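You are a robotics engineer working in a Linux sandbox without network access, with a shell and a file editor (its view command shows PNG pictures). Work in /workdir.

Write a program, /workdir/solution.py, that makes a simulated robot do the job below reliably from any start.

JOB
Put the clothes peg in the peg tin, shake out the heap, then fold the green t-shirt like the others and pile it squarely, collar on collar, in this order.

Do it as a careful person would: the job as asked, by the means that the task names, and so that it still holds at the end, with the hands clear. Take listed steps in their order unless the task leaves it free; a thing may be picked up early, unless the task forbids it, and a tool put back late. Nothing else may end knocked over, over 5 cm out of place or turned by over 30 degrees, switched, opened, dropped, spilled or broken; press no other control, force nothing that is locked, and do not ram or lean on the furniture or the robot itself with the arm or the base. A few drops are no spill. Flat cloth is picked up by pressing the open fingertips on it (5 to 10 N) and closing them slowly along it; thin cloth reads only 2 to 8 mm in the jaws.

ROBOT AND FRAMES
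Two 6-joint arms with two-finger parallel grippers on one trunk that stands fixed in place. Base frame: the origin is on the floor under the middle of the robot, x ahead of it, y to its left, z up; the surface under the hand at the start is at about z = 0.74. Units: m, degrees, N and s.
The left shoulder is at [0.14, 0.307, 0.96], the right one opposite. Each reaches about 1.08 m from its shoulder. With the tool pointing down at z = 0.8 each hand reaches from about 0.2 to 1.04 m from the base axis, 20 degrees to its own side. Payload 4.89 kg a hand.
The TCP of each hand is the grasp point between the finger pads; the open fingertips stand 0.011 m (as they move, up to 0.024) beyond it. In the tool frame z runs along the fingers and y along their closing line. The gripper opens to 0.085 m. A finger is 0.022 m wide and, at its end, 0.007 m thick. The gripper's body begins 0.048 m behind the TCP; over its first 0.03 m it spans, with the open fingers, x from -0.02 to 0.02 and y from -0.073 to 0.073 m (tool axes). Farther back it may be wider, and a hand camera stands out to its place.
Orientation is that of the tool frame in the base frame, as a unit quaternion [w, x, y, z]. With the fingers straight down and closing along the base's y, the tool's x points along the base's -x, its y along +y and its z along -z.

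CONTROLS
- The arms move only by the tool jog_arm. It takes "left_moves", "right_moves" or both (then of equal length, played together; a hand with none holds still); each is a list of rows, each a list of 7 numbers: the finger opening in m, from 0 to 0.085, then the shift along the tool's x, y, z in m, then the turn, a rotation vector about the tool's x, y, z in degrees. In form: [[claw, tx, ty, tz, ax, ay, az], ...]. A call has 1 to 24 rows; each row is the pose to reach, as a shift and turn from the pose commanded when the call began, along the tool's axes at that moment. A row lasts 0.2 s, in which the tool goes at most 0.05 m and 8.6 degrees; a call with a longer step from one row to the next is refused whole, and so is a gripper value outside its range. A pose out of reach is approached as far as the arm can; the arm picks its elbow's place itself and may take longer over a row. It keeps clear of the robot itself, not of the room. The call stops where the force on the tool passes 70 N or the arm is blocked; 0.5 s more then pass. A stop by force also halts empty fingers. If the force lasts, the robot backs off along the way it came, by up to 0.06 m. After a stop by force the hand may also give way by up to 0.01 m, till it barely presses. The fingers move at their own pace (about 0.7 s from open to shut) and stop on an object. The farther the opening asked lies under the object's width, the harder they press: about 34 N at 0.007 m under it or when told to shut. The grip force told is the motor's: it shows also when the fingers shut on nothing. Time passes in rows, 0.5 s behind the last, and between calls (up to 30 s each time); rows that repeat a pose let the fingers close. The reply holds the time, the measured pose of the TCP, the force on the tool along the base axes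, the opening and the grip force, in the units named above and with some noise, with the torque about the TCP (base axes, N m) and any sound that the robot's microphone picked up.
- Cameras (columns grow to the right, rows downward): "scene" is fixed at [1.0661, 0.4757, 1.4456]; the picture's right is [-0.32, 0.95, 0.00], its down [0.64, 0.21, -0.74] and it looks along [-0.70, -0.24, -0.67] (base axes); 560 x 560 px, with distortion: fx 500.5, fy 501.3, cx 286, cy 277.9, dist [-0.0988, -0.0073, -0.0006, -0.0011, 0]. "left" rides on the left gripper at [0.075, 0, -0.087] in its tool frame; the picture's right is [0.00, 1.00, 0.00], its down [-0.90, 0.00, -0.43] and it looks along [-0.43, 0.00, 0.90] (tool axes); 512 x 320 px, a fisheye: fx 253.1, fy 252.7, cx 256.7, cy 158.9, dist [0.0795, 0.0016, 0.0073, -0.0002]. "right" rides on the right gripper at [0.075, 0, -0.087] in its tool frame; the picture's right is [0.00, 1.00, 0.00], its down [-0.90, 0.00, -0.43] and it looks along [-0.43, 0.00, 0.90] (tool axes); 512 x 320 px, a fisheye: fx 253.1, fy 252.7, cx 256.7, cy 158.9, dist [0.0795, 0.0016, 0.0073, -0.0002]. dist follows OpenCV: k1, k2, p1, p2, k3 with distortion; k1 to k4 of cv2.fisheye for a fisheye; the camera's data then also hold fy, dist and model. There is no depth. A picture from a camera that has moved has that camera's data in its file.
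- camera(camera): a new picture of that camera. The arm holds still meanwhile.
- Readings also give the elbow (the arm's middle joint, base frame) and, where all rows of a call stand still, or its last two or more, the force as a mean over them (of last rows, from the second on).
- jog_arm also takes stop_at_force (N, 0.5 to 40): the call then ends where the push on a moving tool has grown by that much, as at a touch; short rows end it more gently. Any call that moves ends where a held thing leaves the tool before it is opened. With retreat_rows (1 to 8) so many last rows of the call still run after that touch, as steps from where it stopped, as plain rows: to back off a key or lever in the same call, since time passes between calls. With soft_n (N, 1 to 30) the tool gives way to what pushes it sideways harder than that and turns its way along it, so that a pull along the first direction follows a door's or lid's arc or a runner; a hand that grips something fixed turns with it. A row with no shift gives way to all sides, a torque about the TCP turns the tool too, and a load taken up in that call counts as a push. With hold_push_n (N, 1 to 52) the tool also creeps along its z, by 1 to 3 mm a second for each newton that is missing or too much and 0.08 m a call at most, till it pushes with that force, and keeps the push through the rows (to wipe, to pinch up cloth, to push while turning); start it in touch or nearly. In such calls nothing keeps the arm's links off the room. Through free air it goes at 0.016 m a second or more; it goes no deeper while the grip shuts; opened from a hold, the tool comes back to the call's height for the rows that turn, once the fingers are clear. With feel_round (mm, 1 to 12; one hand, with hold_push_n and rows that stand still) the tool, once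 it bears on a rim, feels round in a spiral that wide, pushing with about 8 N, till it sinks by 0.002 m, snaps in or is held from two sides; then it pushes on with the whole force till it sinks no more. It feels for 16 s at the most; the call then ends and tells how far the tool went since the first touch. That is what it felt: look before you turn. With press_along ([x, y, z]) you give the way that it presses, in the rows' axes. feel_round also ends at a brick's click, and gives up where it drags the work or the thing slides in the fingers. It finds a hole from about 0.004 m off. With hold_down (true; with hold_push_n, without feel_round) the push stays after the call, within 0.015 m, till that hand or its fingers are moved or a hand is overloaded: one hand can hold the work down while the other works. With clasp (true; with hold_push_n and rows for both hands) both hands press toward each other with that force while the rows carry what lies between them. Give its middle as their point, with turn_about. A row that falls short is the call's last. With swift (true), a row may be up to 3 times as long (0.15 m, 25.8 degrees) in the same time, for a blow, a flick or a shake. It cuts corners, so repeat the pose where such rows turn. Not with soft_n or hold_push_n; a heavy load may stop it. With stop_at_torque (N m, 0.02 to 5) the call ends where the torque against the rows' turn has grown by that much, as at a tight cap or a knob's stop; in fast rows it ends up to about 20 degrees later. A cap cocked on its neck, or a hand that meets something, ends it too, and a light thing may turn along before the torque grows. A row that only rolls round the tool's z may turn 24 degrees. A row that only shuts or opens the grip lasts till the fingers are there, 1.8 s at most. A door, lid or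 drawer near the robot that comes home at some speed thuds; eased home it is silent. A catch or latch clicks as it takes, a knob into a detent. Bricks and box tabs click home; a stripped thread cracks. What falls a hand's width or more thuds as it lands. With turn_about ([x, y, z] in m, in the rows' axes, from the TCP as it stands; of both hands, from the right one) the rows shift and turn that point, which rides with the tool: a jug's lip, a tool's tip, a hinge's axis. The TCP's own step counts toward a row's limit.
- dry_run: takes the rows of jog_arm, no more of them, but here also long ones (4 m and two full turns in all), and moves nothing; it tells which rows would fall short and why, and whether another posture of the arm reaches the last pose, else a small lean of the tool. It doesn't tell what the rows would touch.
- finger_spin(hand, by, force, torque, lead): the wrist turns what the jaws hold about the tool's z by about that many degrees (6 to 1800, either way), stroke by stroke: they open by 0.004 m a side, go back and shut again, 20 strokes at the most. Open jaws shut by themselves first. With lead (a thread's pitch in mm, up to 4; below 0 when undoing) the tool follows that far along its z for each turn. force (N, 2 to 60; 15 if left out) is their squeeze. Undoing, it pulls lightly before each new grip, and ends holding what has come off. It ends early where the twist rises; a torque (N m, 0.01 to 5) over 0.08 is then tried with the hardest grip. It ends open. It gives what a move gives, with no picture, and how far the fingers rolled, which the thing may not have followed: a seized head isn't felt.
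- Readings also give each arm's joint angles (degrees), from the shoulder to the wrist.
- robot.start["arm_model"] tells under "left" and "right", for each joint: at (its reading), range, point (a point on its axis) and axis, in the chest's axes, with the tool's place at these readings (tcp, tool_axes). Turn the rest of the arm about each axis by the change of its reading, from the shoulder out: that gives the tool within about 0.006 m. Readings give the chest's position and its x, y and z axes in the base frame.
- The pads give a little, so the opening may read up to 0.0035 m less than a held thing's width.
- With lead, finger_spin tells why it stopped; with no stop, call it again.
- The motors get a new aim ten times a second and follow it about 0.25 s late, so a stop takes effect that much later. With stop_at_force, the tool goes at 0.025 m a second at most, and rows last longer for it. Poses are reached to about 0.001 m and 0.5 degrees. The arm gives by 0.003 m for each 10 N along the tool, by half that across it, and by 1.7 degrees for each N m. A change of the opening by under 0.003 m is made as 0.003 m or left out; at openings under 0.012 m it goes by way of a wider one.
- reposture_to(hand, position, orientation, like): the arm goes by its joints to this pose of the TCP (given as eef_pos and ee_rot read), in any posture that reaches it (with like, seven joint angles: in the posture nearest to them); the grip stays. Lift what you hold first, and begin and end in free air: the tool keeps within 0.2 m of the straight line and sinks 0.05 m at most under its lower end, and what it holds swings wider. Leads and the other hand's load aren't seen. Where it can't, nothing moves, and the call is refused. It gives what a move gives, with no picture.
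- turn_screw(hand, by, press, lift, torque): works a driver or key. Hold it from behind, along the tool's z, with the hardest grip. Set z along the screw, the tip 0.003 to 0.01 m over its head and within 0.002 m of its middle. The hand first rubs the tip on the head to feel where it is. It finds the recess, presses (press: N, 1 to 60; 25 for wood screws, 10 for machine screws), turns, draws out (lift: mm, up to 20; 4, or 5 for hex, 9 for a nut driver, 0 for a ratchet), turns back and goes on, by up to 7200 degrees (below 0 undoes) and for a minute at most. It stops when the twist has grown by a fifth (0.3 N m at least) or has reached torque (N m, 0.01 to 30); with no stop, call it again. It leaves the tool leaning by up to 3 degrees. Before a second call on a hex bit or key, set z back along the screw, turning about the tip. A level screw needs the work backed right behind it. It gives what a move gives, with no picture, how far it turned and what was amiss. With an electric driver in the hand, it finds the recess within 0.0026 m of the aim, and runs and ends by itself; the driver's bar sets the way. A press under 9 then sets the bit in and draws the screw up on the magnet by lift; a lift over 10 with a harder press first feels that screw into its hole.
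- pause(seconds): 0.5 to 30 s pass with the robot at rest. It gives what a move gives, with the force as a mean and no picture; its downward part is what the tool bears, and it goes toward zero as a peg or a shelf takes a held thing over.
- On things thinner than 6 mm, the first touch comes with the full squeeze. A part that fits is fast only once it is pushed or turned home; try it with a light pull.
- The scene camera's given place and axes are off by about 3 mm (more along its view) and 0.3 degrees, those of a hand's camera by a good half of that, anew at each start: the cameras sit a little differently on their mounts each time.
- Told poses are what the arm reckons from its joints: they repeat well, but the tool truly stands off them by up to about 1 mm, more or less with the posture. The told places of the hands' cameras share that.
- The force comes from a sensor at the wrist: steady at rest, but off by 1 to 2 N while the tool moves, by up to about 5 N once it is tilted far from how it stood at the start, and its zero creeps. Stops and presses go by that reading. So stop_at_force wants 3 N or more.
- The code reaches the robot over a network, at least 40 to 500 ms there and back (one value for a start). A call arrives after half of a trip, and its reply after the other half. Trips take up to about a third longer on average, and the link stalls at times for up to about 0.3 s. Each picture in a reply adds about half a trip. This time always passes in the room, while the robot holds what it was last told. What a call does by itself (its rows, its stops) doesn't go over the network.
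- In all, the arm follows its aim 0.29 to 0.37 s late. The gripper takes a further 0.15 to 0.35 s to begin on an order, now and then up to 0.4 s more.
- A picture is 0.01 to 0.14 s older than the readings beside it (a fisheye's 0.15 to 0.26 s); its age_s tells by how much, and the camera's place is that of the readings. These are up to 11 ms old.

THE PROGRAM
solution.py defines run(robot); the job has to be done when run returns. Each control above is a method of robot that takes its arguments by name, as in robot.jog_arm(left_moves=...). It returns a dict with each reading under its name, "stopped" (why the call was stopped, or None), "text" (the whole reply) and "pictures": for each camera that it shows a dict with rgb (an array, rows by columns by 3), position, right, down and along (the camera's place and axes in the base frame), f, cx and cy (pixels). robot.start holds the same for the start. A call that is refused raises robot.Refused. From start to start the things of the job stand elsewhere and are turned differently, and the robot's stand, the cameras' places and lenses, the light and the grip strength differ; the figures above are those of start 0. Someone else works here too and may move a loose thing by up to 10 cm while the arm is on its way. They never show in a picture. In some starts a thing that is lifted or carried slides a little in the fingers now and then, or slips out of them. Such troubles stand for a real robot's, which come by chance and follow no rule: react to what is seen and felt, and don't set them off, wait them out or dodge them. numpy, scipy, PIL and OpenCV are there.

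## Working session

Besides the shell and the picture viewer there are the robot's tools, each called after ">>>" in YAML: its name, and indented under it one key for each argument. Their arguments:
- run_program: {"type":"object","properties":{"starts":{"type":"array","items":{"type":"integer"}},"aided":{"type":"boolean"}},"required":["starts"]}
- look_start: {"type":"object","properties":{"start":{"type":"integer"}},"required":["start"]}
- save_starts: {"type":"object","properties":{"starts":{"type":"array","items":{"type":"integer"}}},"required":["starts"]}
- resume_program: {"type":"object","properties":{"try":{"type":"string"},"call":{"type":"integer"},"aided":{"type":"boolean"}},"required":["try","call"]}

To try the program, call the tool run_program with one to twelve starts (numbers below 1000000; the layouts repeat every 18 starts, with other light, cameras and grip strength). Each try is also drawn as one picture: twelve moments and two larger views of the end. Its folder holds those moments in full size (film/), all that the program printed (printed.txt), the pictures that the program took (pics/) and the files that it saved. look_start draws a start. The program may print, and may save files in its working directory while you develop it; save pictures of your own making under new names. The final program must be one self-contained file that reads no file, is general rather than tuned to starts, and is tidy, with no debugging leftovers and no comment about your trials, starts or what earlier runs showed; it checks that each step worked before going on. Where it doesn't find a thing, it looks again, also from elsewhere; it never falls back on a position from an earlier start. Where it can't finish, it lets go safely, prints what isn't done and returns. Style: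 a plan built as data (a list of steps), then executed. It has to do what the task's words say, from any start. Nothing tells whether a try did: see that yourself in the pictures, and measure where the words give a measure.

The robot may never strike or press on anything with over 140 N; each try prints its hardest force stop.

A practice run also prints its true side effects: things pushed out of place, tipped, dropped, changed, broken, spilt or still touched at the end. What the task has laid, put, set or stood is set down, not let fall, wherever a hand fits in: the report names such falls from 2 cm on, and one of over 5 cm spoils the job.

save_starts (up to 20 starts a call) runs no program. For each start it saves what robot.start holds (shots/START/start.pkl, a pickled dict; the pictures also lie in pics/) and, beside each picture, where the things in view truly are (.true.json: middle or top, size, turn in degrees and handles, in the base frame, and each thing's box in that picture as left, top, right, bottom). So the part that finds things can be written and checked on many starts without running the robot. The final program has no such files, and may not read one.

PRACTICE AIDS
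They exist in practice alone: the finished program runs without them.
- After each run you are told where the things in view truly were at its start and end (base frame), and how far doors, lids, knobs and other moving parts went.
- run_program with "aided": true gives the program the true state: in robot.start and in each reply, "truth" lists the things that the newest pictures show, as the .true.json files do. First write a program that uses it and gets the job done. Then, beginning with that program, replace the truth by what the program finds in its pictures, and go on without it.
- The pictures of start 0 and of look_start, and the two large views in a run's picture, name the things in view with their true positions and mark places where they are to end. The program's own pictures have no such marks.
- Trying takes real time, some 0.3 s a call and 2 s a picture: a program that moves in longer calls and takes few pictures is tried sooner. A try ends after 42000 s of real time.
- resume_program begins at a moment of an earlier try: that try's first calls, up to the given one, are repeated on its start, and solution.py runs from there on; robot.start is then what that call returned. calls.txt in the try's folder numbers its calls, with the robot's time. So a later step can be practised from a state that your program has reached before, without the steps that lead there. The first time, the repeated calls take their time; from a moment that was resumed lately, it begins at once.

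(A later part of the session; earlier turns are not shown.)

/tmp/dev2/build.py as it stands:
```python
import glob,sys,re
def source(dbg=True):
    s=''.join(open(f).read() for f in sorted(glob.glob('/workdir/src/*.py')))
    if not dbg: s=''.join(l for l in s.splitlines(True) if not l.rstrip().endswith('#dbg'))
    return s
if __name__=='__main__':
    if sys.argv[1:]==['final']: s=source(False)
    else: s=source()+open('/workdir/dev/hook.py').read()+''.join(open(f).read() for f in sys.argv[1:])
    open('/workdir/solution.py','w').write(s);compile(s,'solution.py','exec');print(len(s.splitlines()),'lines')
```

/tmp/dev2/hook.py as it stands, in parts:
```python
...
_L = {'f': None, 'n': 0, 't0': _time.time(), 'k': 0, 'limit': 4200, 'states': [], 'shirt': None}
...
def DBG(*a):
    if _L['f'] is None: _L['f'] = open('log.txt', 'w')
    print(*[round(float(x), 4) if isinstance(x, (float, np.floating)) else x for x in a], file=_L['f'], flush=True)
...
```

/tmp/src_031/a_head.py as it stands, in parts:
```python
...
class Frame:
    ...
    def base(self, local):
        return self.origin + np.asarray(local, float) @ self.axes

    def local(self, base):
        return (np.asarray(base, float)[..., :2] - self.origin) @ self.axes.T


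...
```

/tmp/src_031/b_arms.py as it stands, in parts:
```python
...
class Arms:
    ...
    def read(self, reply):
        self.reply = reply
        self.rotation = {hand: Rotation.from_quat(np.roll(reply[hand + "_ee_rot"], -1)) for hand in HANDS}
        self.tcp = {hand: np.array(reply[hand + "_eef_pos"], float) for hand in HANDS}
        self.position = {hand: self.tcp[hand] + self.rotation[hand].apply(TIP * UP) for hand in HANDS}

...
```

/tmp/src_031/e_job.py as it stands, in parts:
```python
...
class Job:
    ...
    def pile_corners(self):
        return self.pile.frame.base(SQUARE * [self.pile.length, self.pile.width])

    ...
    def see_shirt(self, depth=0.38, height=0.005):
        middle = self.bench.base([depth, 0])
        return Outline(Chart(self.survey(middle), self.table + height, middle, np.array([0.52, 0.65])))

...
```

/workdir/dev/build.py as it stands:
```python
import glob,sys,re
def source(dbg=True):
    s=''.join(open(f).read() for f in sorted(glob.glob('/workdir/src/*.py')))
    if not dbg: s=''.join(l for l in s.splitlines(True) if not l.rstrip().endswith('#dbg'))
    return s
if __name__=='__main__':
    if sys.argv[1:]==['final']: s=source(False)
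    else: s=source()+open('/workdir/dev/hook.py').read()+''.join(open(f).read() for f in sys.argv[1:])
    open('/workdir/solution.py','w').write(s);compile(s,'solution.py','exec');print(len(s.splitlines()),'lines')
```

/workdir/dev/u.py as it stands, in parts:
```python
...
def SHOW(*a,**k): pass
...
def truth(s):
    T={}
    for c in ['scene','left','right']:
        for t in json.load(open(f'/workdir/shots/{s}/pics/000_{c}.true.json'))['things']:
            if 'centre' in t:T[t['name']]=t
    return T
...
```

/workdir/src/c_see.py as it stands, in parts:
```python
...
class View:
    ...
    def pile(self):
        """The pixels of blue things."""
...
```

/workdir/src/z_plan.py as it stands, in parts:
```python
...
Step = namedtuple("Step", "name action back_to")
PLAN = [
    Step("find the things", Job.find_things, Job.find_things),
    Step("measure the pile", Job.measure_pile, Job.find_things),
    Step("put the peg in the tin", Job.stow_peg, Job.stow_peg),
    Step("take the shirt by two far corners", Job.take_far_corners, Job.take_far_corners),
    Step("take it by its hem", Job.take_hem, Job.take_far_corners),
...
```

View /workdir/dev/v.png

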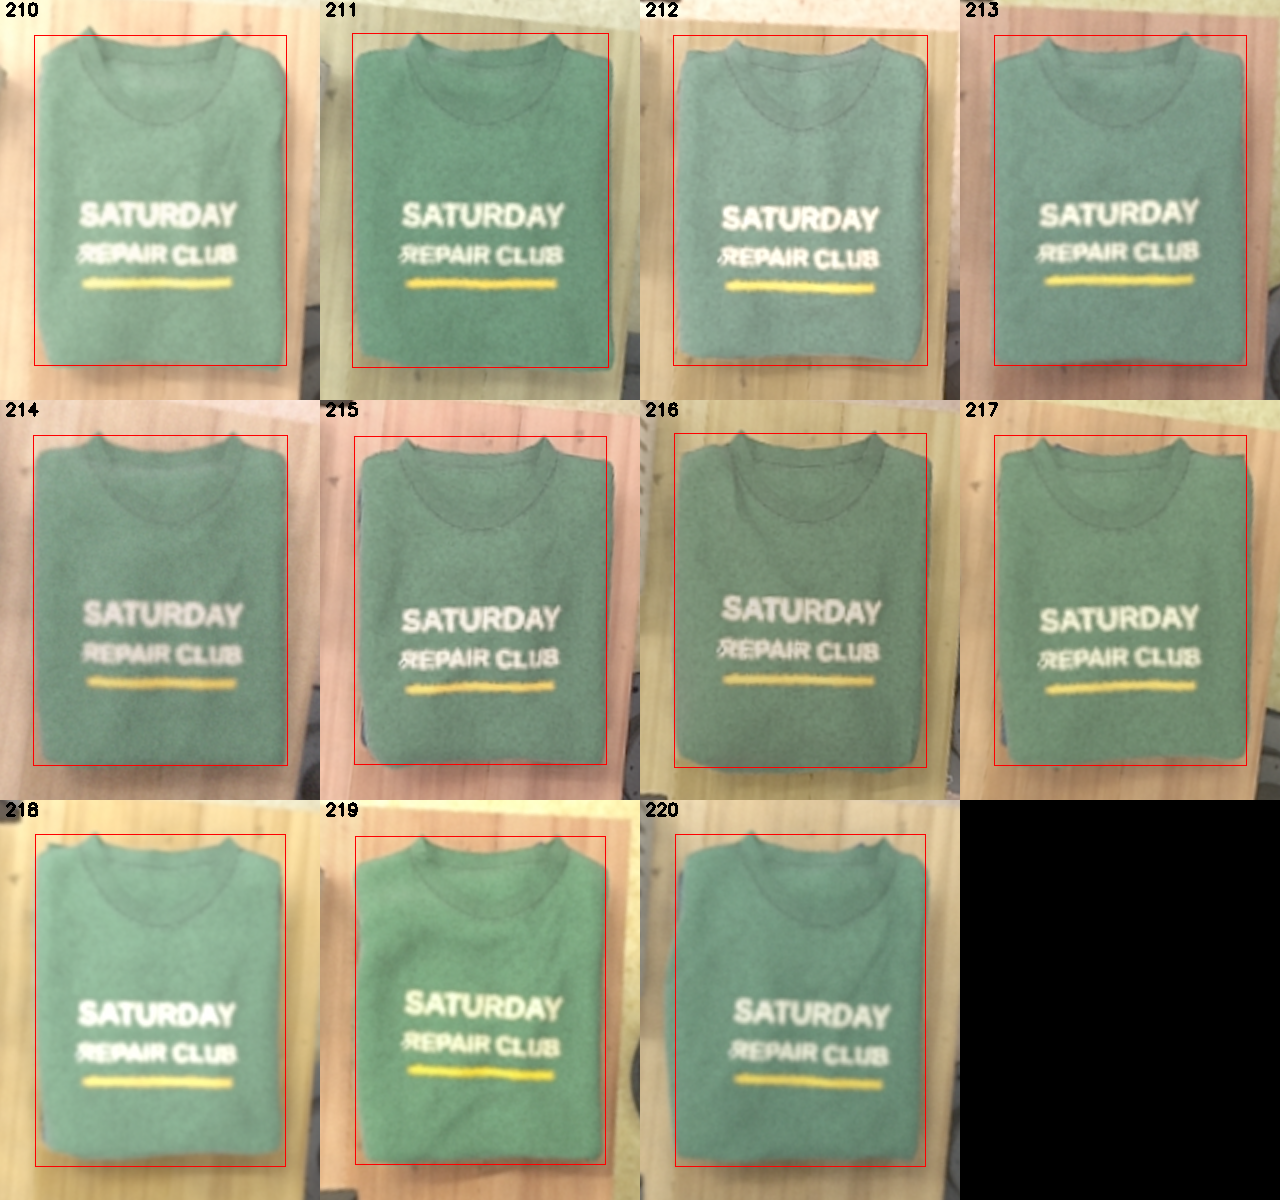

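```bash
cd /workdir && cat > dev/first.py <<'EOF'

del PLAN[3:]
_L['limit'] = 1500
MOST_SETBACKS = 3
def _end(job):
    o = job.see_shirt(0.3, 0.04)
    SHOW('heap', o.chart, mask=o.mask, lines=[job.bench.base([[0, -0.6], [0, 0.6]])])
    DBG('BENCH', job.bench.angle, job.bench.local(job.pile_corners())[:, 0].min(), job.table, job.pile_top - job.table, job.pile.length, job.pile.width, o.area)
PLAN.append(Step('harness', _end, _end))
EOF
python3 dev/build.py dev/first.py
```

```text
1603 lines
```

>>> run_program:
  starts: [300,301,302,303,304,305,306,307,308,309,310,311]
  aided: true

```text
start 300: the program ran to its end; ended at 61 s after 37 calls; force stops 0; side effects: none; picture: runs/032_start300/film.png
truly, at the start (base frame, m): clothes peg middle [0.759, 0.41, 0.756], turned 0.0 degrees; peg tin top [0.928, 0.453, 0.754], turned -141.0 degrees; green work t-shirt middle [0.771, 0.093, 0.804], its own corners (two of the hem, then the upper outer ends) [[0.717, 0.166, 0.751], [0.742, 0.13, 0.751], [0.684, 0.095, 0.767], [0.688, 0.112, 0.751]], the middle of its top edge [0.782, 0.076, 0.846], 10% lying open; folded blue t-shirt middle [0.478, -0.26, 0.779], turned 151.0 degrees; folded red t-shirt middle [0.473, -0.265, 0.759], turned 149.0 degrees
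truly, at the end (base frame, m): clothes peg middle [0.924, 0.45, 0.76], turned -4.0 degrees; peg tin top [0.928, 0.453, 0.754], turned -141.0 degrees; green work t-shirt middle [0.771, 0.093, 0.804], its own corners (two of the hem, then the upper outer ends) [[0.717, 0.166, 0.751], [0.742, 0.13, 0.751], [0.684, 0.095, 0.767], [0.688, 0.112, 0.751]], the middle of its top edge [0.782, 0.076, 0.846], 10% lying open
Done: the peg is in its tin and the green t-shirt lies folded on the pile.

start 301: the program ran to its end; ended at 76 s after 50 calls; force stops 0; side effects: none; picture: runs/032_start301/film.png
truly, at the start (base frame, m): clothes peg middle [0.309, 0.166, 0.754], turned 101.0 degrees; peg tin top [0.36, 0.329, 0.752], turned -115.0 degrees; green work t-shirt middle [0.51, -0.01, 0.788], its own corners (two of the hem, then the upper outer ends) [[0.401, -0.031, 0.75], [0.517, 0.019, 0.749], [0.432, -0.122, 0.751], [0.423, 0.045, 0.749]], the middle of its top edge [0.631, -0.026, 0.751], 12% lying open; grey work shorts middle [0.7, 0.494, 0.787], its own corners (two of the hem, then the upper outer ends) [[0.668, 0.435, 0.754], [0.774, 0.41, 0.754], [0.748, 0.598, 0.754], [0.632, 0.512, 0.754]], the middle of its top edge [0.604, 0.57, 0.754], 20% lying open; small laundry basket middle [0.702, 0.494, 0.793], turned -82.0 degrees; peg tin middle [0.36, 0.329, 0.768], turned -115.0 degrees
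truly, at the end (base frame, m): clothes peg middle [0.356, 0.326, 0.758], turned -161.0 degrees; peg tin top [0.36, 0.329, 0.752], turned -115.0 degrees; green work t-shirt middle [0.51, -0.01, 0.788], its own corners (two of the hem, then the upper outer ends) [[0.401, -0.031, 0.75], [0.517, 0.019, 0.749], [0.432, -0.122, 0.751], [0.423, 0.045, 0.749]], the middle of its top edge [0.631, -0.026, 0.751], 12% lying open
Setback in 'put the peg in the tin': the peg isn't between the fingers
Done: the peg is in its tin and the green t-shirt lies folded on the pile.

start 302: the program ran to its end; ended at 46 s after 32 calls; force stops 0; side effects: none; picture: runs/032_start302/film.png
truly, at the start (base frame, m): clothes peg middle [0.338, 0.288, 0.737], turned -134.0 degrees; peg tin top [0.323, 0.433, 0.735], turned -84.0 degrees; green work t-shirt middle [0.514, 0.08, 0.785], its own corners (two of the hem, then the upper outer ends) [[0.426, 0.103, 0.732], [0.468, 0.09, 0.732], [0.446, 0.026, 0.748], [0.437, 0.042, 0.732]], the middle of its top edge [0.533, 0.074, 0.827], 10% lying open; peg tin middle [0.323, 0.433, 0.751], turned -84.0 degrees; grey work shorts middle [0.709, 0.582, 0.77], its own corners (two of the hem, then the upper outer ends) [[0.676, 0.524, 0.737], [0.781, 0.498, 0.737], [0.758, 0.686, 0.737], [0.641, 0.602, 0.737]], the middle of its top edge [0.614, 0.66, 0.737], 20% lying open; small laundry basket middle [0.711, 0.583, 0.776], turned -83.0 degrees
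truly, at the end (base frame, m): clothes peg middle [0.326, 0.436, 0.741], turned -131.0 degrees; peg tin top [0.324, 0.433, 0.735], turned -84.0 degrees; green work t-shirt middle [0.514, 0.08, 0.785], its own corners (two of the hem, then the upper outer ends) [[0.426, 0.103, 0.732], [0.468, 0.09, 0.732], [0.446, 0.026, 0.748], [0.437, 0.042, 0.732]], the middle of its top edge [0.533, 0.074, 0.827], 10% lying open
Done: the peg is in its tin and the green t-shirt lies folded on the pile.

start 303: the program ran to its end; ended at 53 s after 32 calls; force stops 0; side effects: none; picture: runs/032_start303/film.png
truly, at the start (base frame, m): clothes peg middle [0.449, 0.28, 0.738], turned 170.0 degrees; peg tin top [0.457, 0.472, 0.736], turned -88.0 degrees; green work t-shirt middle [0.636, 0.083, 0.772], its own corners (two of the hem, then the upper outer ends) [[0.746, 0.1, 0.734], [0.628, 0.054, 0.733], [0.718, 0.192, 0.735], [0.722, 0.025, 0.733]], the middle of its top edge [0.517, 0.102, 0.735], 12% lying open; peg tin middle [0.457, 0.472, 0.752], turned -88.0 degrees; grey work shorts middle [0.824, 0.591, 0.772], its own corners (two of the hem, then the upper outer ends) [[0.79, 0.534, 0.739], [0.895, 0.506, 0.738], [0.875, 0.694, 0.739], [0.757, 0.612, 0.738]], the middle of its top edge [0.73, 0.671, 0.738], 20% lying open; small laundry basket middle [0.826, 0.592, 0.777], turned -84.0 degrees
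truly, at the end (base frame, m): clothes peg middle [0.457, 0.471, 0.742], turned 139.0 degrees; peg tin top [0.457, 0.472, 0.736], turned -88.0 degrees; green work t-shirt middle [0.636, 0.083, 0.772], its own corners (two of the hem, then the upper outer ends) [[0.746, 0.1, 0.734], [0.628, 0.054, 0.733], [0.718, 0.192, 0.735], [0.722, 0.025, 0.733]], the middle of its top edge [0.517, 0.102, 0.735], 12% lying open
Done: the peg is in its tin and the green t-shirt lies folded on the pile.

start 304: the program ran to its end; ended at 54 s after 32 calls; force stops 0; side effects: none; picture: runs/032_start304/film.png
truly, at the start (base frame, m): clothes peg middle [0.374, 0.257, 0.736], turned -161.0 degrees; peg tin top [0.446, 0.433, 0.734], turned -101.0 degrees; green work t-shirt middle [0.548, 0.047, 0.771], its own corners (two of the hem, then the upper outer ends) [[0.437, 0.041, 0.733], [0.559, 0.075, 0.732], [0.456, -0.054, 0.734], [0.469, 0.114, 0.732]], the middle of its top edge [0.665, 0.015, 0.733], 12% lying open; peg tin middle [0.446, 0.433, 0.75], turned -101.0 degrees; folded blue t-shirt middle [0.505, -0.414, 0.76], turned -172.0 degrees
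truly, at the end (base frame, m): clothes peg middle [0.454, 0.434, 0.74], turned -145.0 degrees; peg tin top [0.446, 0.433, 0.734], turned -101.0 degrees; green work t-shirt middle [0.548, 0.047, 0.771], its own corners (two of the hem, then the upper outer ends) [[0.437, 0.041, 0.733], [0.559, 0.075, 0.732], [0.456, -0.054, 0.734], [0.469, 0.114, 0.732]], the middle of its top edge [0.665, 0.015, 0.733], 12% lying open
Done: the peg is in its tin and the green t-shirt lies folded on the pile.

start 305: the program ran to its end; ended at 51 s after 31 calls; force stops 0; side effects: none; picture: runs/032_start305/film.png
truly, at the start (base frame, m): clothes peg middle [0.41, 0.261, 0.741], turned 149.0 degrees; peg tin top [0.451, 0.46, 0.739], turned -100.0 degrees; green work t-shirt middle [0.604, 0.069, 0.79], its own corners (two of the hem, then the upper outer ends) [[0.689, 0.037, 0.737], [0.648, 0.053, 0.736], [0.676, 0.115, 0.753], [0.683, 0.099, 0.736]], the middle of its top edge [0.585, 0.076, 0.831], 10% lying open; peg tin middle [0.451, 0.46, 0.755], turned -100.0 degrees; grey work shorts middle [0.832, 0.559, 0.775], its own corners (two of the hem, then the upper outer ends) [[0.793, 0.504, 0.742], [0.896, 0.468, 0.741], [0.891, 0.657, 0.742], [0.767, 0.584, 0.741]], the middle of its top edge [0.745, 0.646, 0.741], 20% lying open; small laundry basket middle [0.834, 0.559, 0.78], turned -88.0 degrees
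truly, at the end (base frame, m): clothes peg middle [0.457, 0.459, 0.745], turned -146.0 degrees; peg tin top [0.451, 0.46, 0.739], turned -100.0 degrees; green work t-shirt middle [0.604, 0.069, 0.79], its own corners (two of the hem, then the upper outer ends) [[0.689, 0.037, 0.737], [0.648, 0.053, 0.736], [0.676, 0.115, 0.753], [0.683, 0.099, 0.736]], the middle of its top edge [0.585, 0.076, 0.831], 10% lying open
Done: the peg is in its tin and the green t-shirt lies folded on the pile.

start 306: the program ran to its end; ended at 49 s after 35 calls; force stops 0; side effects: none; picture: runs/032_start306/film.png
truly, at the start (base frame, m): clothes peg middle [0.515, 0.351, 0.752], turned -100.0 degrees; peg tin top [0.633, 0.462, 0.75], turned -83.0 degrees; green work t-shirt middle [0.624, 0.057, 0.8], its own corners (two of the hem, then the upper outer ends) [[0.548, 0.106, 0.748], [0.584, 0.081, 0.747], [0.543, 0.027, 0.764], [0.54, 0.044, 0.747]], the middle of its top edge [0.641, 0.046, 0.842], 10% lying open; peg tin middle [0.633, 0.462, 0.766], turned -83.0 degrees
truly, at the end (base frame, m): clothes peg middle [0.631, 0.461, 0.756], turned -40.0 degrees; peg tin top [0.633, 0.462, 0.75], turned -83.0 degrees; green work t-shirt middle [0.624, 0.057, 0.8], its own corners (two of the hem, then the upper outer ends) [[0.548, 0.106, 0.748], [0.584, 0.081, 0.747], [0.543, 0.027, 0.764], [0.54, 0.044, 0.747]], the middle of its top edge [0.641, 0.046, 0.842], 10% lying open
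Setback in 'put the peg in the tin': the peg isn't in the tin
Done: the peg is in its tin and the green t-shirt lies folded on the pile.

start 307: the program ran to its end; ended at 54 s after 33 calls; force stops 0; side effects: none; picture: runs/032_start307/film.png
truly, at the start (base frame, m): clothes peg middle [0.272, 0.318, 0.754], turned 88.0 degrees; peg tin top [0.358, 0.418, 0.752], turned -93.0 degrees; green work t-shirt middle [0.487, 0.105, 0.802], its own corners (two of the hem, then the upper outer ends) [[0.574, 0.079, 0.75], [0.532, 0.092, 0.749], [0.557, 0.156, 0.766], [0.565, 0.14, 0.749]], the middle of its top edge [0.468, 0.111, 0.844], 10% lying open; peg tin middle [0.358, 0.418, 0.768], turned -93.0 degrees; grey work shorts middle [0.682, 0.609, 0.788], its own corners (two of the hem, then the upper outer ends) [[0.648, 0.552, 0.754], [0.752, 0.523, 0.754], [0.734, 0.711, 0.754], [0.615, 0.63, 0.754]], the middle of its top edge [0.59, 0.69, 0.754], 20% lying open; small laundry basket middle [0.684, 0.61, 0.793], turned -85.0 degrees
truly, at the end (base frame, m): clothes peg middle [0.36, 0.418, 0.758], turned -141.0 degrees; peg tin top [0.359, 0.417, 0.752], turned -93.0 degrees; green work t-shirt middle [0.487, 0.105, 0.802], its own corners (two of the hem, then the upper outer ends) [[0.574, 0.079, 0.75], [0.532, 0.092, 0.749], [0.557, 0.156, 0.766], [0.565, 0.14, 0.749]], the middle of its top edge [0.468, 0.111, 0.844], 10% lying open
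Done: the peg is in its tin and the green t-shirt lies folded on the pile.

start 308: the program ran to its end; ended at 62 s after 45 calls; force stops 0; side effects: none; picture: runs/032_start308/film.png
truly, at the start (base frame, m): clothes peg middle [0.394, 0.279, 0.75], turned -5.0 degrees; peg tin top [0.42, 0.455, 0.748], turned 54.0 degrees; green work t-shirt middle [0.579, 0.074, 0.784], its own corners (two of the hem, then the upper outer ends) [[0.69, 0.08, 0.747], [0.568, 0.046, 0.746], [0.671, 0.174, 0.748], [0.658, 0.007, 0.745]], the middle of its top edge [0.462, 0.106, 0.747], 12% lying open; peg tin middle [0.42, 0.455, 0.764], turned 54.0 degrees
truly, at the end (base frame, m): clothes peg middle [0.42, 0.455, 0.754], turned 11.0 degrees; peg tin top [0.42, 0.455, 0.748], turned 54.0 degrees; green work t-shirt middle [0.579, 0.074, 0.784], its own corners (two of the hem, then the upper outer ends) [[0.69, 0.08, 0.747], [0.568, 0.046, 0.746], [0.671, 0.174, 0.748], [0.658, 0.007, 0.745]], the middle of its top edge [0.462, 0.106, 0.747], 12% lying open
Setback in 'put the peg in the tin': the peg isn't between the fingers
Done: the peg is in its tin and the green t-shirt lies folded on the pile.

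start 309: the program ran to its end; ended at 50 s after 31 calls; force stops 0; side effects: none; picture: runs/032_start309/film.png
truly, at the start (base frame, m): clothes peg middle [0.687, 0.372, 0.739], turned 142.0 degrees; peg tin top [0.747, 0.513, 0.737], turned -77.0 degrees; green work t-shirt middle [0.798, 0.104, 0.788], its own corners (two of the hem, then the upper outer ends) [[0.873, 0.054, 0.735], [0.837, 0.079, 0.735], [0.879, 0.133, 0.751], [0.882, 0.116, 0.734]], the middle of its top edge [0.781, 0.115, 0.829], 10% lying open; peg tin middle [0.747, 0.513, 0.753], turned -77.0 degrees
truly, at the end (base frame, m): clothes peg middle [0.749, 0.51, 0.743], turned 149.0 degrees; peg tin top [0.747, 0.513, 0.737], turned -77.0 degrees; green work t-shirt middle [0.798, 0.104, 0.788], its own corners (two of the hem, then the upper outer ends) [[0.873, 0.054, 0.735], [0.837, 0.079, 0.735], [0.879, 0.133, 0.751], [0.882, 0.116, 0.734]], the middle of its top edge [0.781, 0.115, 0.829], 10% lying open
Done: the peg is in its tin and the green t-shirt lies folded on the pile.

start 310: the program ran to its end; ended at 52 s after 31 calls; force stops 0; side effects: none; picture: runs/032_start310/film.png
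truly, at the start (base frame, m): clothes peg middle [0.506, 0.237, 0.739], turned -85.0 degrees; peg tin top [0.491, 0.381, 0.737], turned -84.0 degrees; green work t-shirt middle [0.609, 0.02, 0.774], its own corners (two of the hem, then the upper outer ends) [[0.498, 0.025, 0.736], [0.623, 0.047, 0.735], [0.507, -0.071, 0.737], [0.537, 0.094, 0.735]], the middle of its top edge [0.722, -0.024, 0.736], 12% lying open; peg tin middle [0.491, 0.381, 0.753], turned -84.0 degrees
truly, at the end (base frame, m): clothes peg middle [0.495, 0.382, 0.743], turned -39.0 degrees; peg tin top [0.491, 0.381, 0.737], turned -84.0 degrees; green work t-shirt middle [0.609, 0.02, 0.774], its own corners (two of the hem, then the upper outer ends) [[0.498, 0.025, 0.736], [0.623, 0.047, 0.735], [0.507, -0.071, 0.737], [0.537, 0.094, 0.735]], the middle of its top edge [0.722, -0.024, 0.736], 12% lying open
Done: the peg is in its tin and the green t-shirt lies folded on the pile.

start 311: the program ran to its end; ended at 50 s after 31 calls; force stops 0; side effects: none; picture: runs/032_start311/film.png
truly, at the start (base frame, m): clothes peg middle [0.544, 0.269, 0.751], turned 117.0 degrees; peg tin top [0.631, 0.394, 0.749], turned -91.0 degrees; green work t-shirt middle [0.716, 0.035, 0.785], its own corners (two of the hem, then the upper outer ends) [[0.827, 0.031, 0.748], [0.702, 0.008, 0.746], [0.816, 0.127, 0.748], [0.789, -0.038, 0.746]], the middle of its top edge [0.602, 0.078, 0.748], 12% lying open; peg tin middle [0.631, 0.394, 0.765], turned -91.0 degrees
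truly, at the end (base frame, m): clothes peg middle [0.631, 0.394, 0.755], turned 135.0 degrees; peg tin top [0.631, 0.394, 0.749], turned -91.0 degrees; green work t-shirt middle [0.716, 0.035, 0.785], its own corners (two of the hem, then the upper outer ends) [[0.827, 0.031, 0.748], [0.702, 0.008, 0.746], [0.816, 0.127, 0.748], [0.789, -0.038, 0.746]], the middle of its top edge [0.602, 0.078, 0.748], 12% lying open
Done: the peg is in its tin and the green t-shirt lies folded on the pile.
```

```bash
cd /workdir && grep BENCH runs/032_*/log.txt | cut -c10-; grep -A6 -B3 "red in tin\|SETBACK" runs/032_start306/log.txt | cut -c1-110 | grep -v " pic " | tail -22; python3 dev/mont.py 3 430 330 runs/032_start300/s01_things.png runs/032_start300/s*_heap.png runs/032_start300/pics/000_scene.png runs/032_start306/s0[78]_tin.png
```

```text
start300/log.txt:BENCH -25.0 0.0374 0.7501 0.0387 0.3543 0.2697 0.0326
start301/log.txt:BENCH 8.0 0.0367 0.7475 0.0388 0.3521 0.2686 0.0377
start302/log.txt:BENCH 7.0 0.0362 0.7308 0.0379 0.3532 0.2692 0.03
start303/log.txt:BENCH 7.0 0.0376 0.7322 0.0371 0.3532 0.2688 0.0372
start304/log.txt:BENCH 0.0 0.0292 0.7304 0.038 0.354 0.2708 0.0375
start305/log.txt:BENCH 2.0 0.0377 0.7348 0.0393 0.3538 0.2707 0.0305
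start306/log.txt:BENCH -11.0 0.044 0.7459 0.0391 0.3516 0.2689 0.0301
start307/log.txt:BENCH 6.0 0.035 0.7474 0.0386 0.3524 0.2682 0.0299
start308/log.txt:BENCH 0.0 0.0485 0.7441 0.04 0.3515 0.2663 0.0368
start309/log.txt:BENCH -11.0 0.0307 0.7332 0.0384 0.3532 0.2697 0.0331
start310/log.txt:BENCH -5.0 0.0445 0.7333 0.0395 0.3515 0.265 0.0379
start311/log.txt:BENCH -5.0 0.0647 0.745 0.0388 0.3518 0.2669 0.0381
tin score 0.9354
   show s07_tin Frame([0.632, 0.462],5.000)
SETBACK the peg isn't in the tin
 29[  48| 43.5] 2  l:[0.68  0.419 0.97 ] F[ 0 -1  0] g85.3 r:[ 0.534 -0.381  1.183] F[0 0 0] g85.3 
 30[  49| 45.1] 4 sw l:[0.68  0.419 0.97 ] F[ 0 -1  0] g85.3 r:[ 0.534 -0.381  1.183] F[0 0 0] g85.3 
== STEP put the peg in the tin after call 30
 31[  50| 46.2] 2 sw l:[0.68  0.422 0.97 ] F[ 0 -1  0] g85.3 
tin score 0.8967
   show s08_tin Frame([0.632, 0.462],5.000)
red in tin 4.96 [0.027 0.026]
== STEP harness after call 32
 33[  53| 48.9] 6 sw l:[0.586 0.3   1.319] F[ 0 -1  0] g85.3 r:[ 0.584 -0.14   1.319] F[-1  0  0] g85.3 
   show s09_heap
BENCH -11.0 0.044 0.7459 0.0391 0.3516 0.2689 0.0301
```

View /workdir/dev/v.png

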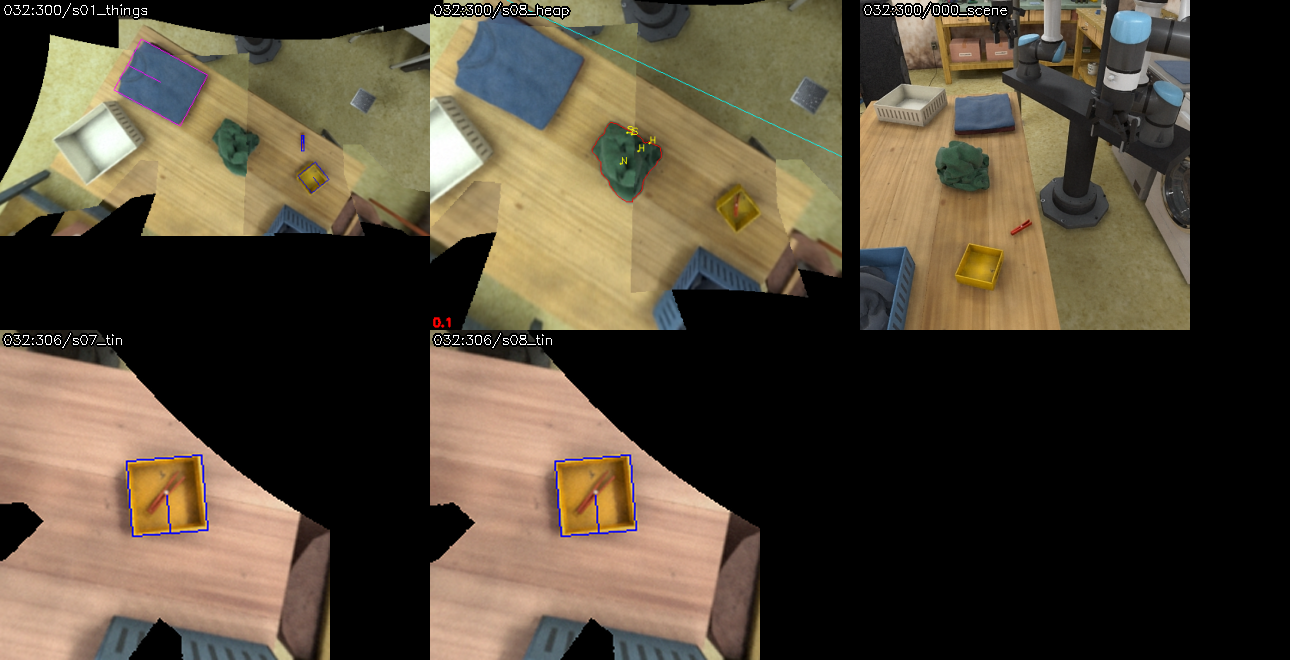

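>>> save_starts:
  starts: [2000,2001,2002,2003,2004,2005,2006,2007,2008,2009,2010,2011,2012,2013,2014,2015,2016,2017,2018,2019]

```text
shots/2000: start.pkl, pics/000_scene.true.json, pics/000_right.true.json, pics/000_left.true.json
shots/2001: start.pkl, pics/000_scene.true.json, pics/000_right.true.json, pics/000_left.true.json
shots/2002: start.pkl, pics/000_scene.true.json, pics/000_right.true.json, pics/000_left.true.json
shots/2003: start.pkl, pics/000_scene.true.json, pics/000_right.true.json, pics/000_left.true.json
shots/2004: start.pkl, pics/000_scene.true.json, pics/000_right.true.json, pics/000_left.true.json
shots/2005: start.pkl, pics/000_scene.true.json, pics/000_right.true.json, pics/000_left.true.json
shots/2006: start.pkl, pics/000_scene.true.json, pics/000_right.true.json, pics/000_left.true.json
shots/2007: start.pkl, pics/000_scene.true.json, pics/000_right.true.json, pics/000_left.true.json
shots/2008: start.pkl, pics/000_scene.true.json, pics/000_right.true.json, pics/000_left.true.json
shots/2009: start.pkl, pics/000_scene.true.json, pics/000_right.true.json, pics/000_left.true.json
shots/2010: start.pkl, pics/000_scene.true.json, pics/000_right.true.json, pics/000_left.true.json
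shots/2011: start.pkl, pics/000_scene.true.json, pics/000_right.true.json, pics/000_left.true.json
shots/2012: start.pkl, pics/000_scene.true.json, pics/000_right.true.json, pics/000_left.true.json
shots/2013: start.pkl, pics/000_scene.true.json, pics/000_right.true.json, pics/000_left.true.json
shots/2014: start.pkl, pics/000_scene.true.json, pics/000_right.true.json, pics/000_left.true.json
shots/2015: start.pkl, pics/000_scene.true.json, pics/000_right.true.json, pics/000_left.true.json
shots/2016: start.pkl, pics/000_scene.true.json, pics/000_right.true.json, pics/000_left.true.json
shots/2017: start.pkl, pics/000_scene.true.json, pics/000_right.true.json, pics/000_left.true.json
shots/2018: start.pkl, pics/000_scene.true.json, pics/000_right.true.json, pics/000_left.true.json
shots/2019: start.pkl, pics/000_scene.true.json, pics/000_right.true.json, pics/000_left.true.json
```

```bash
cd /workdir && cat > dev/stands.py <<'EOF'
import glob,json,ast,collections,numpy as np,os
S={}
for d in glob.glob('/workdir/shots/*'):
    T=[t for c in('scene','left','right') for t in json.load(open(f'{d}/pics/000_{c}.true.json'))['things']]
    S[int(d.split('/')[-1])]=T
for f in sorted(glob.glob('/workdir/runs/*/truth.txt')):
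    s=int(f.split('start')[1].split('/')[0])
    T=[]
    for l in open(f).readlines()[:3]:
        try: T+=ast.literal_eval(l.split(' ',1)[1])
        except Exception: pass
    if T and 'find the things after call 0' in open(f.replace('truth','log')).read(200): S.setdefault(s,T)
L=collections.defaultdict(lambda:collections.defaultdict(list))
for s,T in S.items():
    t=next((t for t in T if t['name']=='peg tin' and 'centre' in t),None)
    if t: L[s%18][(round(t['centre'][0],2),round(t['centre'][1],2),int(t['yaw']))].append((int(round(t['centre'][2]*1000))-760,s))
for k in sorted(L):
    print(k,' | '.join(f"{p} h{[h for h,_ in sorted(v)]}"+(f" s{[s for _,s in v][:4]}" if len(L[k])>1 else '') for p,v in L[k].items()).replace(', ',','))
print(len(S))
EOF
python3 dev/stands.py
```

```text
0 (0.63,0.46,-83) h[-3,0,3,6,8]
1 (0.42,0.27,-93) h[3,4,5] s[1009,1027,1081] | (0.37,0.32,-93) h[-9,-7,-7,-7,-6,-5,-2,1,2,2] s[1063,1117,1135,109] | (0.36,0.42,-93) h[7,8,9,9] s[2017,1045,73,307]
2 (0.42,0.46,54) h[-10,-6,4,4,7,10]
3 (0.75,0.51,-77) h[-10,-8,-8,-7,-7,-6,-4,2] s[2019,111,129,21] | (0.69,0.47,-77) h[6] s[2001]
4 (0.49,0.38,-84) h[-7,1,4,5,6]
5 (0.63,0.39,-91) h[-4,-2,2,4,5,6] s[131,5,113,2003] | (0.59,0.45,-91) h[-8] s[23] | (0.41,0.21,-91) h[-9] s[41]
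6 (0.46,0.41,-74) h[-5,-1,0,2,3]
7 (0.43,0.53,-61) h[-9,-8,-7,0,2]
8 (0.6,0.4,-134) h[-10,-7,3,5,8,9]
9 (0.33,0.53,-71) h[-4,-3,-1,0,3,5]
10 (0.46,0.49,-87) h[-7,-4,0,4,5,5,7]
11 (0.41,0.46,140) h[-8,-8,-7,-7,-4,-3,10]
12 (0.41,0.43,-96) h[-9,-6,-4,-3,6]
13 (0.4,0.39,-115) h[-10,-9,-7,-7,-3,8,8] s[1039,1057,1093,1021] | (0.36,0.33,-115) h[2,3,5,5,8] s[13,103,1075,67] | (0.35,0.43,-115) h[9] s[139]
14 (0.32,0.43,-84) h[-9,4,4,5] s[1040,1058,2012,302] | (0.32,0.08,-84) h[-9,-9,-9,-9,-2,-2] s[1076,1022,14,104] | (0.34,0.33,-84) h[6,6] s[122,68]
15 (0.46,0.47,-88) h[-10,-9,-8,-6,0] s[105,123,15,69] | (0.32,0.31,-88) h[2,4] s[2013,33]
16 (0.45,0.43,-101) h[-10,-3,-2,-1,0,0]
17 (0.45,0.46,-100) h[-8,-6,-5,7,8]
136
```

>>> save_starts:
  starts: [2020,2021,2022,2023,2024,2025,2026,2027,2028,2029,2030,2031,2032,2033,2034,2035,2036,2037,2038,2039]

```text
shots/2020: start.pkl, pics/000_scene.true.json, pics/000_right.true.json, pics/000_left.true.json
shots/2021: start.pkl, pics/000_scene.true.json, pics/000_right.true.json, pics/000_left.true.json
shots/2022: start.pkl, pics/000_scene.true.json, pics/000_right.true.json, pics/000_left.true.json
shots/2023: start.pkl, pics/000_scene.true.json, pics/000_right.true.json, pics/000_left.true.json
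shots/2024: start.pkl, pics/000_scene.true.json, pics/000_right.true.json, pics/000_left.true.json
shots/2025: start.pkl, pics/000_scene.true.json, pics/000_right.true.json, pics/000_left.true.json
shots/2026: start.pkl, pics/000_scene.true.json, pics/000_right.true.json, pics/000_left.true.json
shots/2027: start.pkl, pics/000_scene.true.json, pics/000_right.true.json, pics/000_left.true.json
shots/2028: start.pkl, pics/000_scene.true.json, pics/000_right.true.json, pics/000_left.true.json
shots/2029: start.pkl, pics/000_scene.true.json, pics/000_right.true.json, pics/000_left.true.json
shots/2030: start.pkl, pics/000_scene.true.json, pics/000_right.true.json, pics/000_left.true.json
shots/2031: start.pkl, pics/000_scene.true.json, pics/000_right.true.json, pics/000_left.true.json
shots/2032: start.pkl, pics/000_scene.true.json, pics/000_right.true.json, pics/000_left.true.json
shots/2033: start.pkl, pics/000_scene.true.json, pics/000_right.true.json, pics/000_left.true.json
shots/2034: start.pkl, pics/000_scene.true.json, pics/000_right.true.json, pics/000_left.true.json
shots/2035: start.pkl, pics/000_scene.true.json, pics/000_right.true.json, pics/000_left.true.json
shots/2036: start.pkl, pics/000_scene.true.json, pics/000_right.true.json, pics/000_left.true.json
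shots/2037: start.pkl, pics/000_scene.true.json, pics/000_right.true.json, pics/000_left.true.json
shots/2038: start.pkl, pics/000_scene.true.json, pics/000_right.true.json, pics/000_left.true.json
shots/2039: start.pkl, pics/000_scene.true.json, pics/000_right.true.json, pics/000_left.true.json
```

>>> save_starts:
  starts: [2040,2041,2042,2043,2044,2045,2046,2047,2048,2049,2050,2051,2052,2053,2054,2055,2056,2057,2058,2059]

```text
shots/2040: start.pkl, pics/000_scene.true.json, pics/000_right.true.json, pics/000_left.true.json
shots/2041: start.pkl, pics/000_scene.true.json, pics/000_right.true.json, pics/000_left.true.json
shots/2042: start.pkl, pics/000_scene.true.json, pics/000_right.true.json, pics/000_left.true.json
shots/2043: start.pkl, pics/000_scene.true.json, pics/000_right.true.json, pics/000_left.true.json
shots/2044: start.pkl, pics/000_scene.true.json, pics/000_right.true.json, pics/000_left.true.json
shots/2045: start.pkl, pics/000_scene.true.json, pics/000_right.true.json, pics/000_left.true.json
shots/2046: start.pkl, pics/000_scene.true.json, pics/000_right.true.json, pics/000_left.true.json
shots/2047: start.pkl, pics/000_scene.true.json, pics/000_right.true.json, pics/000_left.true.json
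shots/2048: start.pkl, pics/000_scene.true.json, pics/000_right.true.json, pics/000_left.true.json
shots/2049: start.pkl, pics/000_scene.true.json, pics/000_right.true.json, pics/000_left.true.json
shots/2050: start.pkl, pics/000_scene.true.json, pics/000_right.true.json, pics/000_left.true.json
shots/2051: start.pkl, pics/000_scene.true.json, pics/000_right.true.json, pics/000_left.true.json
shots/2052: start.pkl, pics/000_scene.true.json, pics/000_right.true.json, pics/000_left.true.json
shots/2053: start.pkl, pics/000_scene.true.json, pics/000_right.true.json, pics/000_left.true.json
shots/2054: start.pkl, pics/000_scene.true.json, pics/000_right.true.json, pics/000_left.true.json
shots/2055: start.pkl, pics/000_scene.true.json, pics/000_right.true.json, pics/000_left.true.json
shots/2056: start.pkl, pics/000_scene.true.json, pics/000_right.true.json, pics/000_left.true.json
shots/2057: start.pkl, pics/000_scene.true.json, pics/000_right.true.json, pics/000_left.true.json
shots/2058: start.pkl, pics/000_scene.true.json, pics/000_right.true.json, pics/000_left.true.json
shots/2059: start.pkl, pics/000_scene.true.json, pics/000_right.true.json, pics/000_left.true.json
```

>>> save_starts:
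  starts: [2060,2061,2062,2063,2064,2065,2066,2067,2068,2069,2070,2071,2072,2073,2074,2075,2076,2077,2078,2079]

```text
shots/2060: start.pkl, pics/000_scene.true.json, pics/000_right.true.json, pics/000_left.true.json
shots/2061: start.pkl, pics/000_scene.true.json, pics/000_right.true.json, pics/000_left.true.json
shots/2062: start.pkl, pics/000_scene.true.json, pics/000_right.true.json, pics/000_left.true.json
shots/2063: start.pkl, pics/000_scene.true.json, pics/000_right.true.json, pics/000_left.true.json
shots/2064: start.pkl, pics/000_scene.true.json, pics/000_right.true.json, pics/000_left.true.json
shots/2065: start.pkl, pics/000_scene.true.json, pics/000_right.true.json, pics/000_left.true.json
shots/2066: start.pkl, pics/000_scene.true.json, pics/000_right.true.json, pics/000_left.true.json
shots/2067: start.pkl, pics/000_scene.true.json, pics/000_right.true.json, pics/000_left.true.json
shots/2068: start.pkl, pics/000_scene.true.json, pics/000_right.true.json, pics/000_left.true.json
shots/2069: start.pkl, pics/000_scene.true.json, pics/000_right.true.json, pics/000_left.true.json
shots/2070: start.pkl, pics/000_scene.true.json, pics/000_right.true.json, pics/000_left.true.json
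shots/2071: start.pkl, pics/000_scene.true.json, pics/000_right.true.json, pics/000_left.true.json
shots/2072: start.pkl, pics/000_scene.true.json, pics/000_right.true.json, pics/000_left.true.json
shots/2073: start.pkl, pics/000_scene.true.json, pics/000_right.true.json, pics/000_left.true.json
shots/2074: start.pkl, pics/000_scene.true.json, pics/000_right.true.json, pics/000_left.true.json
shots/2075: start.pkl, pics/000_scene.true.json, pics/000_right.true.json, pics/000_left.true.json
shots/2076: start.pkl, pics/000_scene.true.json, pics/000_right.true.json, pics/000_left.true.json
shots/2077: start.pkl, pics/000_scene.true.json, pics/000_right.true.json, pics/000_left.true.json
shots/2078: start.pkl, pics/000_scene.true.json, pics/000_right.true.json, pics/000_left.true.json
shots/2079: start.pkl, pics/000_scene.true.json, pics/000_right.true.json, pics/000_left.true.json
```

>>> save_starts:
  starts: [2080,2081,2082,2083,2084,2085,2086,2087,2088,2089,2090,2091,2092,2093,2094,2095,2096,2097,2098,2099]

```text
shots/2080: start.pkl, pics/000_scene.true.json, pics/000_right.true.json, pics/000_left.true.json
shots/2081: start.pkl, pics/000_scene.true.json, pics/000_right.true.json, pics/000_left.true.json
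shots/2082: start.pkl, pics/000_scene.true.json, pics/000_right.true.json, pics/000_left.true.json
shots/2083: start.pkl, pics/000_scene.true.json, pics/000_right.true.json, pics/000_left.true.json
shots/2084: start.pkl, pics/000_scene.true.json, pics/000_right.true.json, pics/000_left.true.json
shots/2085: start.pkl, pics/000_scene.true.json, pics/000_right.true.json, pics/000_left.true.json
shots/2086: start.pkl, pics/000_scene.true.json, pics/000_right.true.json, pics/000_left.true.json
shots/2087: start.pkl, pics/000_scene.true.json, pics/000_right.true.json, pics/000_left.true.json
shots/2088: start.pkl, pics/000_scene.true.json, pics/000_right.true.json, pics/000_left.true.json
shots/2089: start.pkl, pics/000_scene.true.json, pics/000_right.true.json, pics/000_left.true.json
shots/2090: start.pkl, pics/000_scene.true.json, pics/000_right.true.json, pics/000_left.true.json
shots/2091: start.pkl, pics/000_scene.true.json, pics/000_right.true.json, pics/000_left.true.json
shots/2092: start.pkl, pics/000_scene.true.json, pics/000_right.true.json, pics/000_left.true.json
shots/2093: start.pkl, pics/000_scene.true.json, pics/000_right.true.json, pics/000_left.true.json
shots/2094: start.pkl, pics/000_scene.true.json, pics/000_right.true.json, pics/000_left.true.json
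shots/2095: start.pkl, pics/000_scene.true.json, pics/000_right.true.json, pics/000_left.true.json
shots/2096: start.pkl, pics/000_scene.true.json, pics/000_right.true.json, pics/000_left.true.json
shots/2097: start.pkl, pics/000_scene.true.json, pics/000_right.true.json, pics/000_left.true.json
shots/2098: start.pkl, pics/000_scene.true.json, pics/000_right.true.json, pics/000_left.true.json
shots/2099: start.pkl, pics/000_scene.true.json, pics/000_right.true.json, pics/000_left.true.json
```

>>> save_starts:
  starts: [2100,2101,2102,2103,2104,2105,2106,2107,2108,2109,2110,2111,2112,2113,2114,2115,2116,2117,2118,2119]

```text
shots/2100: start.pkl, pics/000_scene.true.json, pics/000_right.true.json, pics/000_left.true.json
shots/2101: start.pkl, pics/000_scene.true.json, pics/000_right.true.json, pics/000_left.true.json
shots/2102: start.pkl, pics/000_scene.true.json, pics/000_right.true.json, pics/000_left.true.json
shots/2103: start.pkl, pics/000_scene.true.json, pics/000_right.true.json, pics/000_left.true.json
shots/2104: start.pkl, pics/000_scene.true.json, pics/000_right.true.json, pics/000_left.true.json
shots/2105: start.pkl, pics/000_scene.true.json, pics/000_right.true.json, pics/000_left.true.json
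shots/2106: start.pkl, pics/000_scene.true.json, pics/000_right.true.json, pics/000_left.true.json
shots/2107: start.pkl, pics/000_scene.true.json, pics/000_right.true.json, pics/000_left.true.json
shots/2108: start.pkl, pics/000_scene.true.json, pics/000_right.true.json, pics/000_left.true.json
shots/2109: start.pkl, pics/000_scene.true.json, pics/000_right.true.json, pics/000_left.true.json
shots/2110: start.pkl, pics/000_scene.true.json, pics/000_right.true.json, pics/000_left.true.json
shots/2111: start.pkl, pics/000_scene.true.json, pics/000_right.true.json, pics/000_left.true.json
shots/2112: start.pkl, pics/000_scene.true.json, pics/000_right.true.json, pics/000_left.true.json
shots/2113: start.pkl, pics/000_scene.true.json, pics/000_right.true.json, pics/000_left.true.json
shots/2114: start.pkl, pics/000_scene.true.json, pics/000_right.true.json, pics/000_left.true.json
shots/2115: start.pkl, pics/000_scene.true.json, pics/000_right.true.json, pics/000_left.true.json
shots/2116: start.pkl, pics/000_scene.true.json, pics/000_right.true.json, pics/000_left.true.json
shots/2117: start.pkl, pics/000_scene.true.json, pics/000_right.true.json, pics/000_left.true.json
shots/2118: start.pkl, pics/000_scene.true.json, pics/000_right.true.json, pics/000_left.true.json
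shots/2119: start.pkl, pics/000_scene.true.json, pics/000_right.true.json, pics/000_left.true.json
```

>>> save_starts:
  starts: [2120,2121,2122,2123,2124,2125,2126,2127,2128,2129,2130,2131,2132,2133,2134,2135,2136,2137,2138,2139]

```text
shots/2120: start.pkl, pics/000_scene.true.json, pics/000_right.true.json, pics/000_left.true.json
shots/2121: start.pkl, pics/000_scene.true.json, pics/000_right.true.json, pics/000_left.true.json
shots/2122: start.pkl, pics/000_scene.true.json, pics/000_right.true.json, pics/000_left.true.json
shots/2123: start.pkl, pics/000_scene.true.json, pics/000_right.true.json, pics/000_left.true.json
shots/2124: start.pkl, pics/000_scene.true.json, pics/000_right.true.json, pics/000_left.true.json
shots/2125: start.pkl, pics/000_scene.true.json, pics/000_right.true.json, pics/000_left.true.json
shots/2126: start.pkl, pics/000_scene.true.json, pics/000_right.true.json, pics/000_left.true.json
shots/2127: start.pkl, pics/000_scene.true.json, pics/000_right.true.json, pics/000_left.true.json
shots/2128: start.pkl, pics/000_scene.true.json, pics/000_right.true.json, pics/000_left.true.json
shots/2129: start.pkl, pics/000_scene.true.json, pics/000_right.true.json, pics/000_left.true.json
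shots/2130: start.pkl, pics/000_scene.true.json, pics/000_right.true.json, pics/000_left.true.json
shots/2131: start.pkl, pics/000_scene.true.json, pics/000_right.true.json, pics/000_left.true.json
shots/2132: start.pkl, pics/000_scene.true.json, pics/000_right.true.json, pics/000_left.true.json
shots/2133: start.pkl, pics/000_scene.true.json, pics/000_right.true.json, pics/000_left.true.json
shots/2134: start.pkl, pics/000_scene.true.json, pics/000_right.true.json, pics/000_left.true.json
shots/2135: start.pkl, pics/000_scene.true.json, pics/000_right.true.json, pics/000_left.true.json
shots/2136: start.pkl, pics/000_scene.true.json, pics/000_right.true.json, pics/000_left.true.json
shots/2137: start.pkl, pics/000_scene.true.json, pics/000_right.true.json, pics/000_left.true.json
shots/2138: start.pkl, pics/000_scene.true.json, pics/000_right.true.json, pics/000_left.true.json
shots/2139: start.pkl, pics/000_scene.true.json, pics/000_right.true.json, pics/000_left.true.json
```

>>> save_starts:
  starts: [2140,2141,2142,2143,2144,2145,2146,2147,2148,2149,2150,2151,2152,2153,2154,2155,2156,2157,2158,2159]

```text
shots/2140: start.pkl, pics/000_scene.true.json, pics/000_right.true.json, pics/000_left.true.json
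shots/2141: start.pkl, pics/000_scene.true.json, pics/000_right.true.json, pics/000_left.true.json
shots/2142: start.pkl, pics/000_scene.true.json, pics/000_right.true.json, pics/000_left.true.json
shots/2143: start.pkl, pics/000_scene.true.json, pics/000_right.true.json, pics/000_left.true.json
shots/2144: start.pkl, pics/000_scene.true.json, pics/000_right.true.json, pics/000_left.true.json
shots/2145: start.pkl, pics/000_scene.true.json, pics/000_right.true.json, pics/000_left.true.json
shots/2146: start.pkl, pics/000_scene.true.json, pics/000_right.true.json, pics/000_left.true.json
shots/2147: start.pkl, pics/000_scene.true.json, pics/000_right.true.json, pics/000_left.true.json
shots/2148: start.pkl, pics/000_scene.true.json, pics/000_right.true.json, pics/000_left.true.json
shots/2149: start.pkl, pics/000_scene.true.json, pics/000_right.true.json, pics/000_left.true.json
shots/2150: start.pkl, pics/000_scene.true.json, pics/000_right.true.json, pics/000_left.true.json
shots/2151: start.pkl, pics/000_scene.true.json, pics/000_right.true.json, pics/000_left.true.json
shots/2152: start.pkl, pics/000_scene.true.json, pics/000_right.true.json, pics/000_left.true.json
shots/2153: start.pkl, pics/000_scene.true.json, pics/000_right.true.json, pics/000_left.true.json
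shots/2154: start.pkl, pics/000_scene.true.json, pics/000_right.true.json, pics/000_left.true.json
shots/2155: start.pkl, pics/000_scene.true.json, pics/000_right.true.json, pics/000_left.true.json
shots/2156: start.pkl, pics/000_scene.true.json, pics/000_right.true.json, pics/000_left.true.json
shots/2157: start.pkl, pics/000_scene.true.json, pics/000_right.true.json, pics/000_left.true.json
shots/2158: start.pkl, pics/000_scene.true.json, pics/000_right.true.json, pics/000_left.true.json
shots/2159: start.pkl, pics/000_scene.true.json, pics/000_right.true.json, pics/000_left.true.json
```

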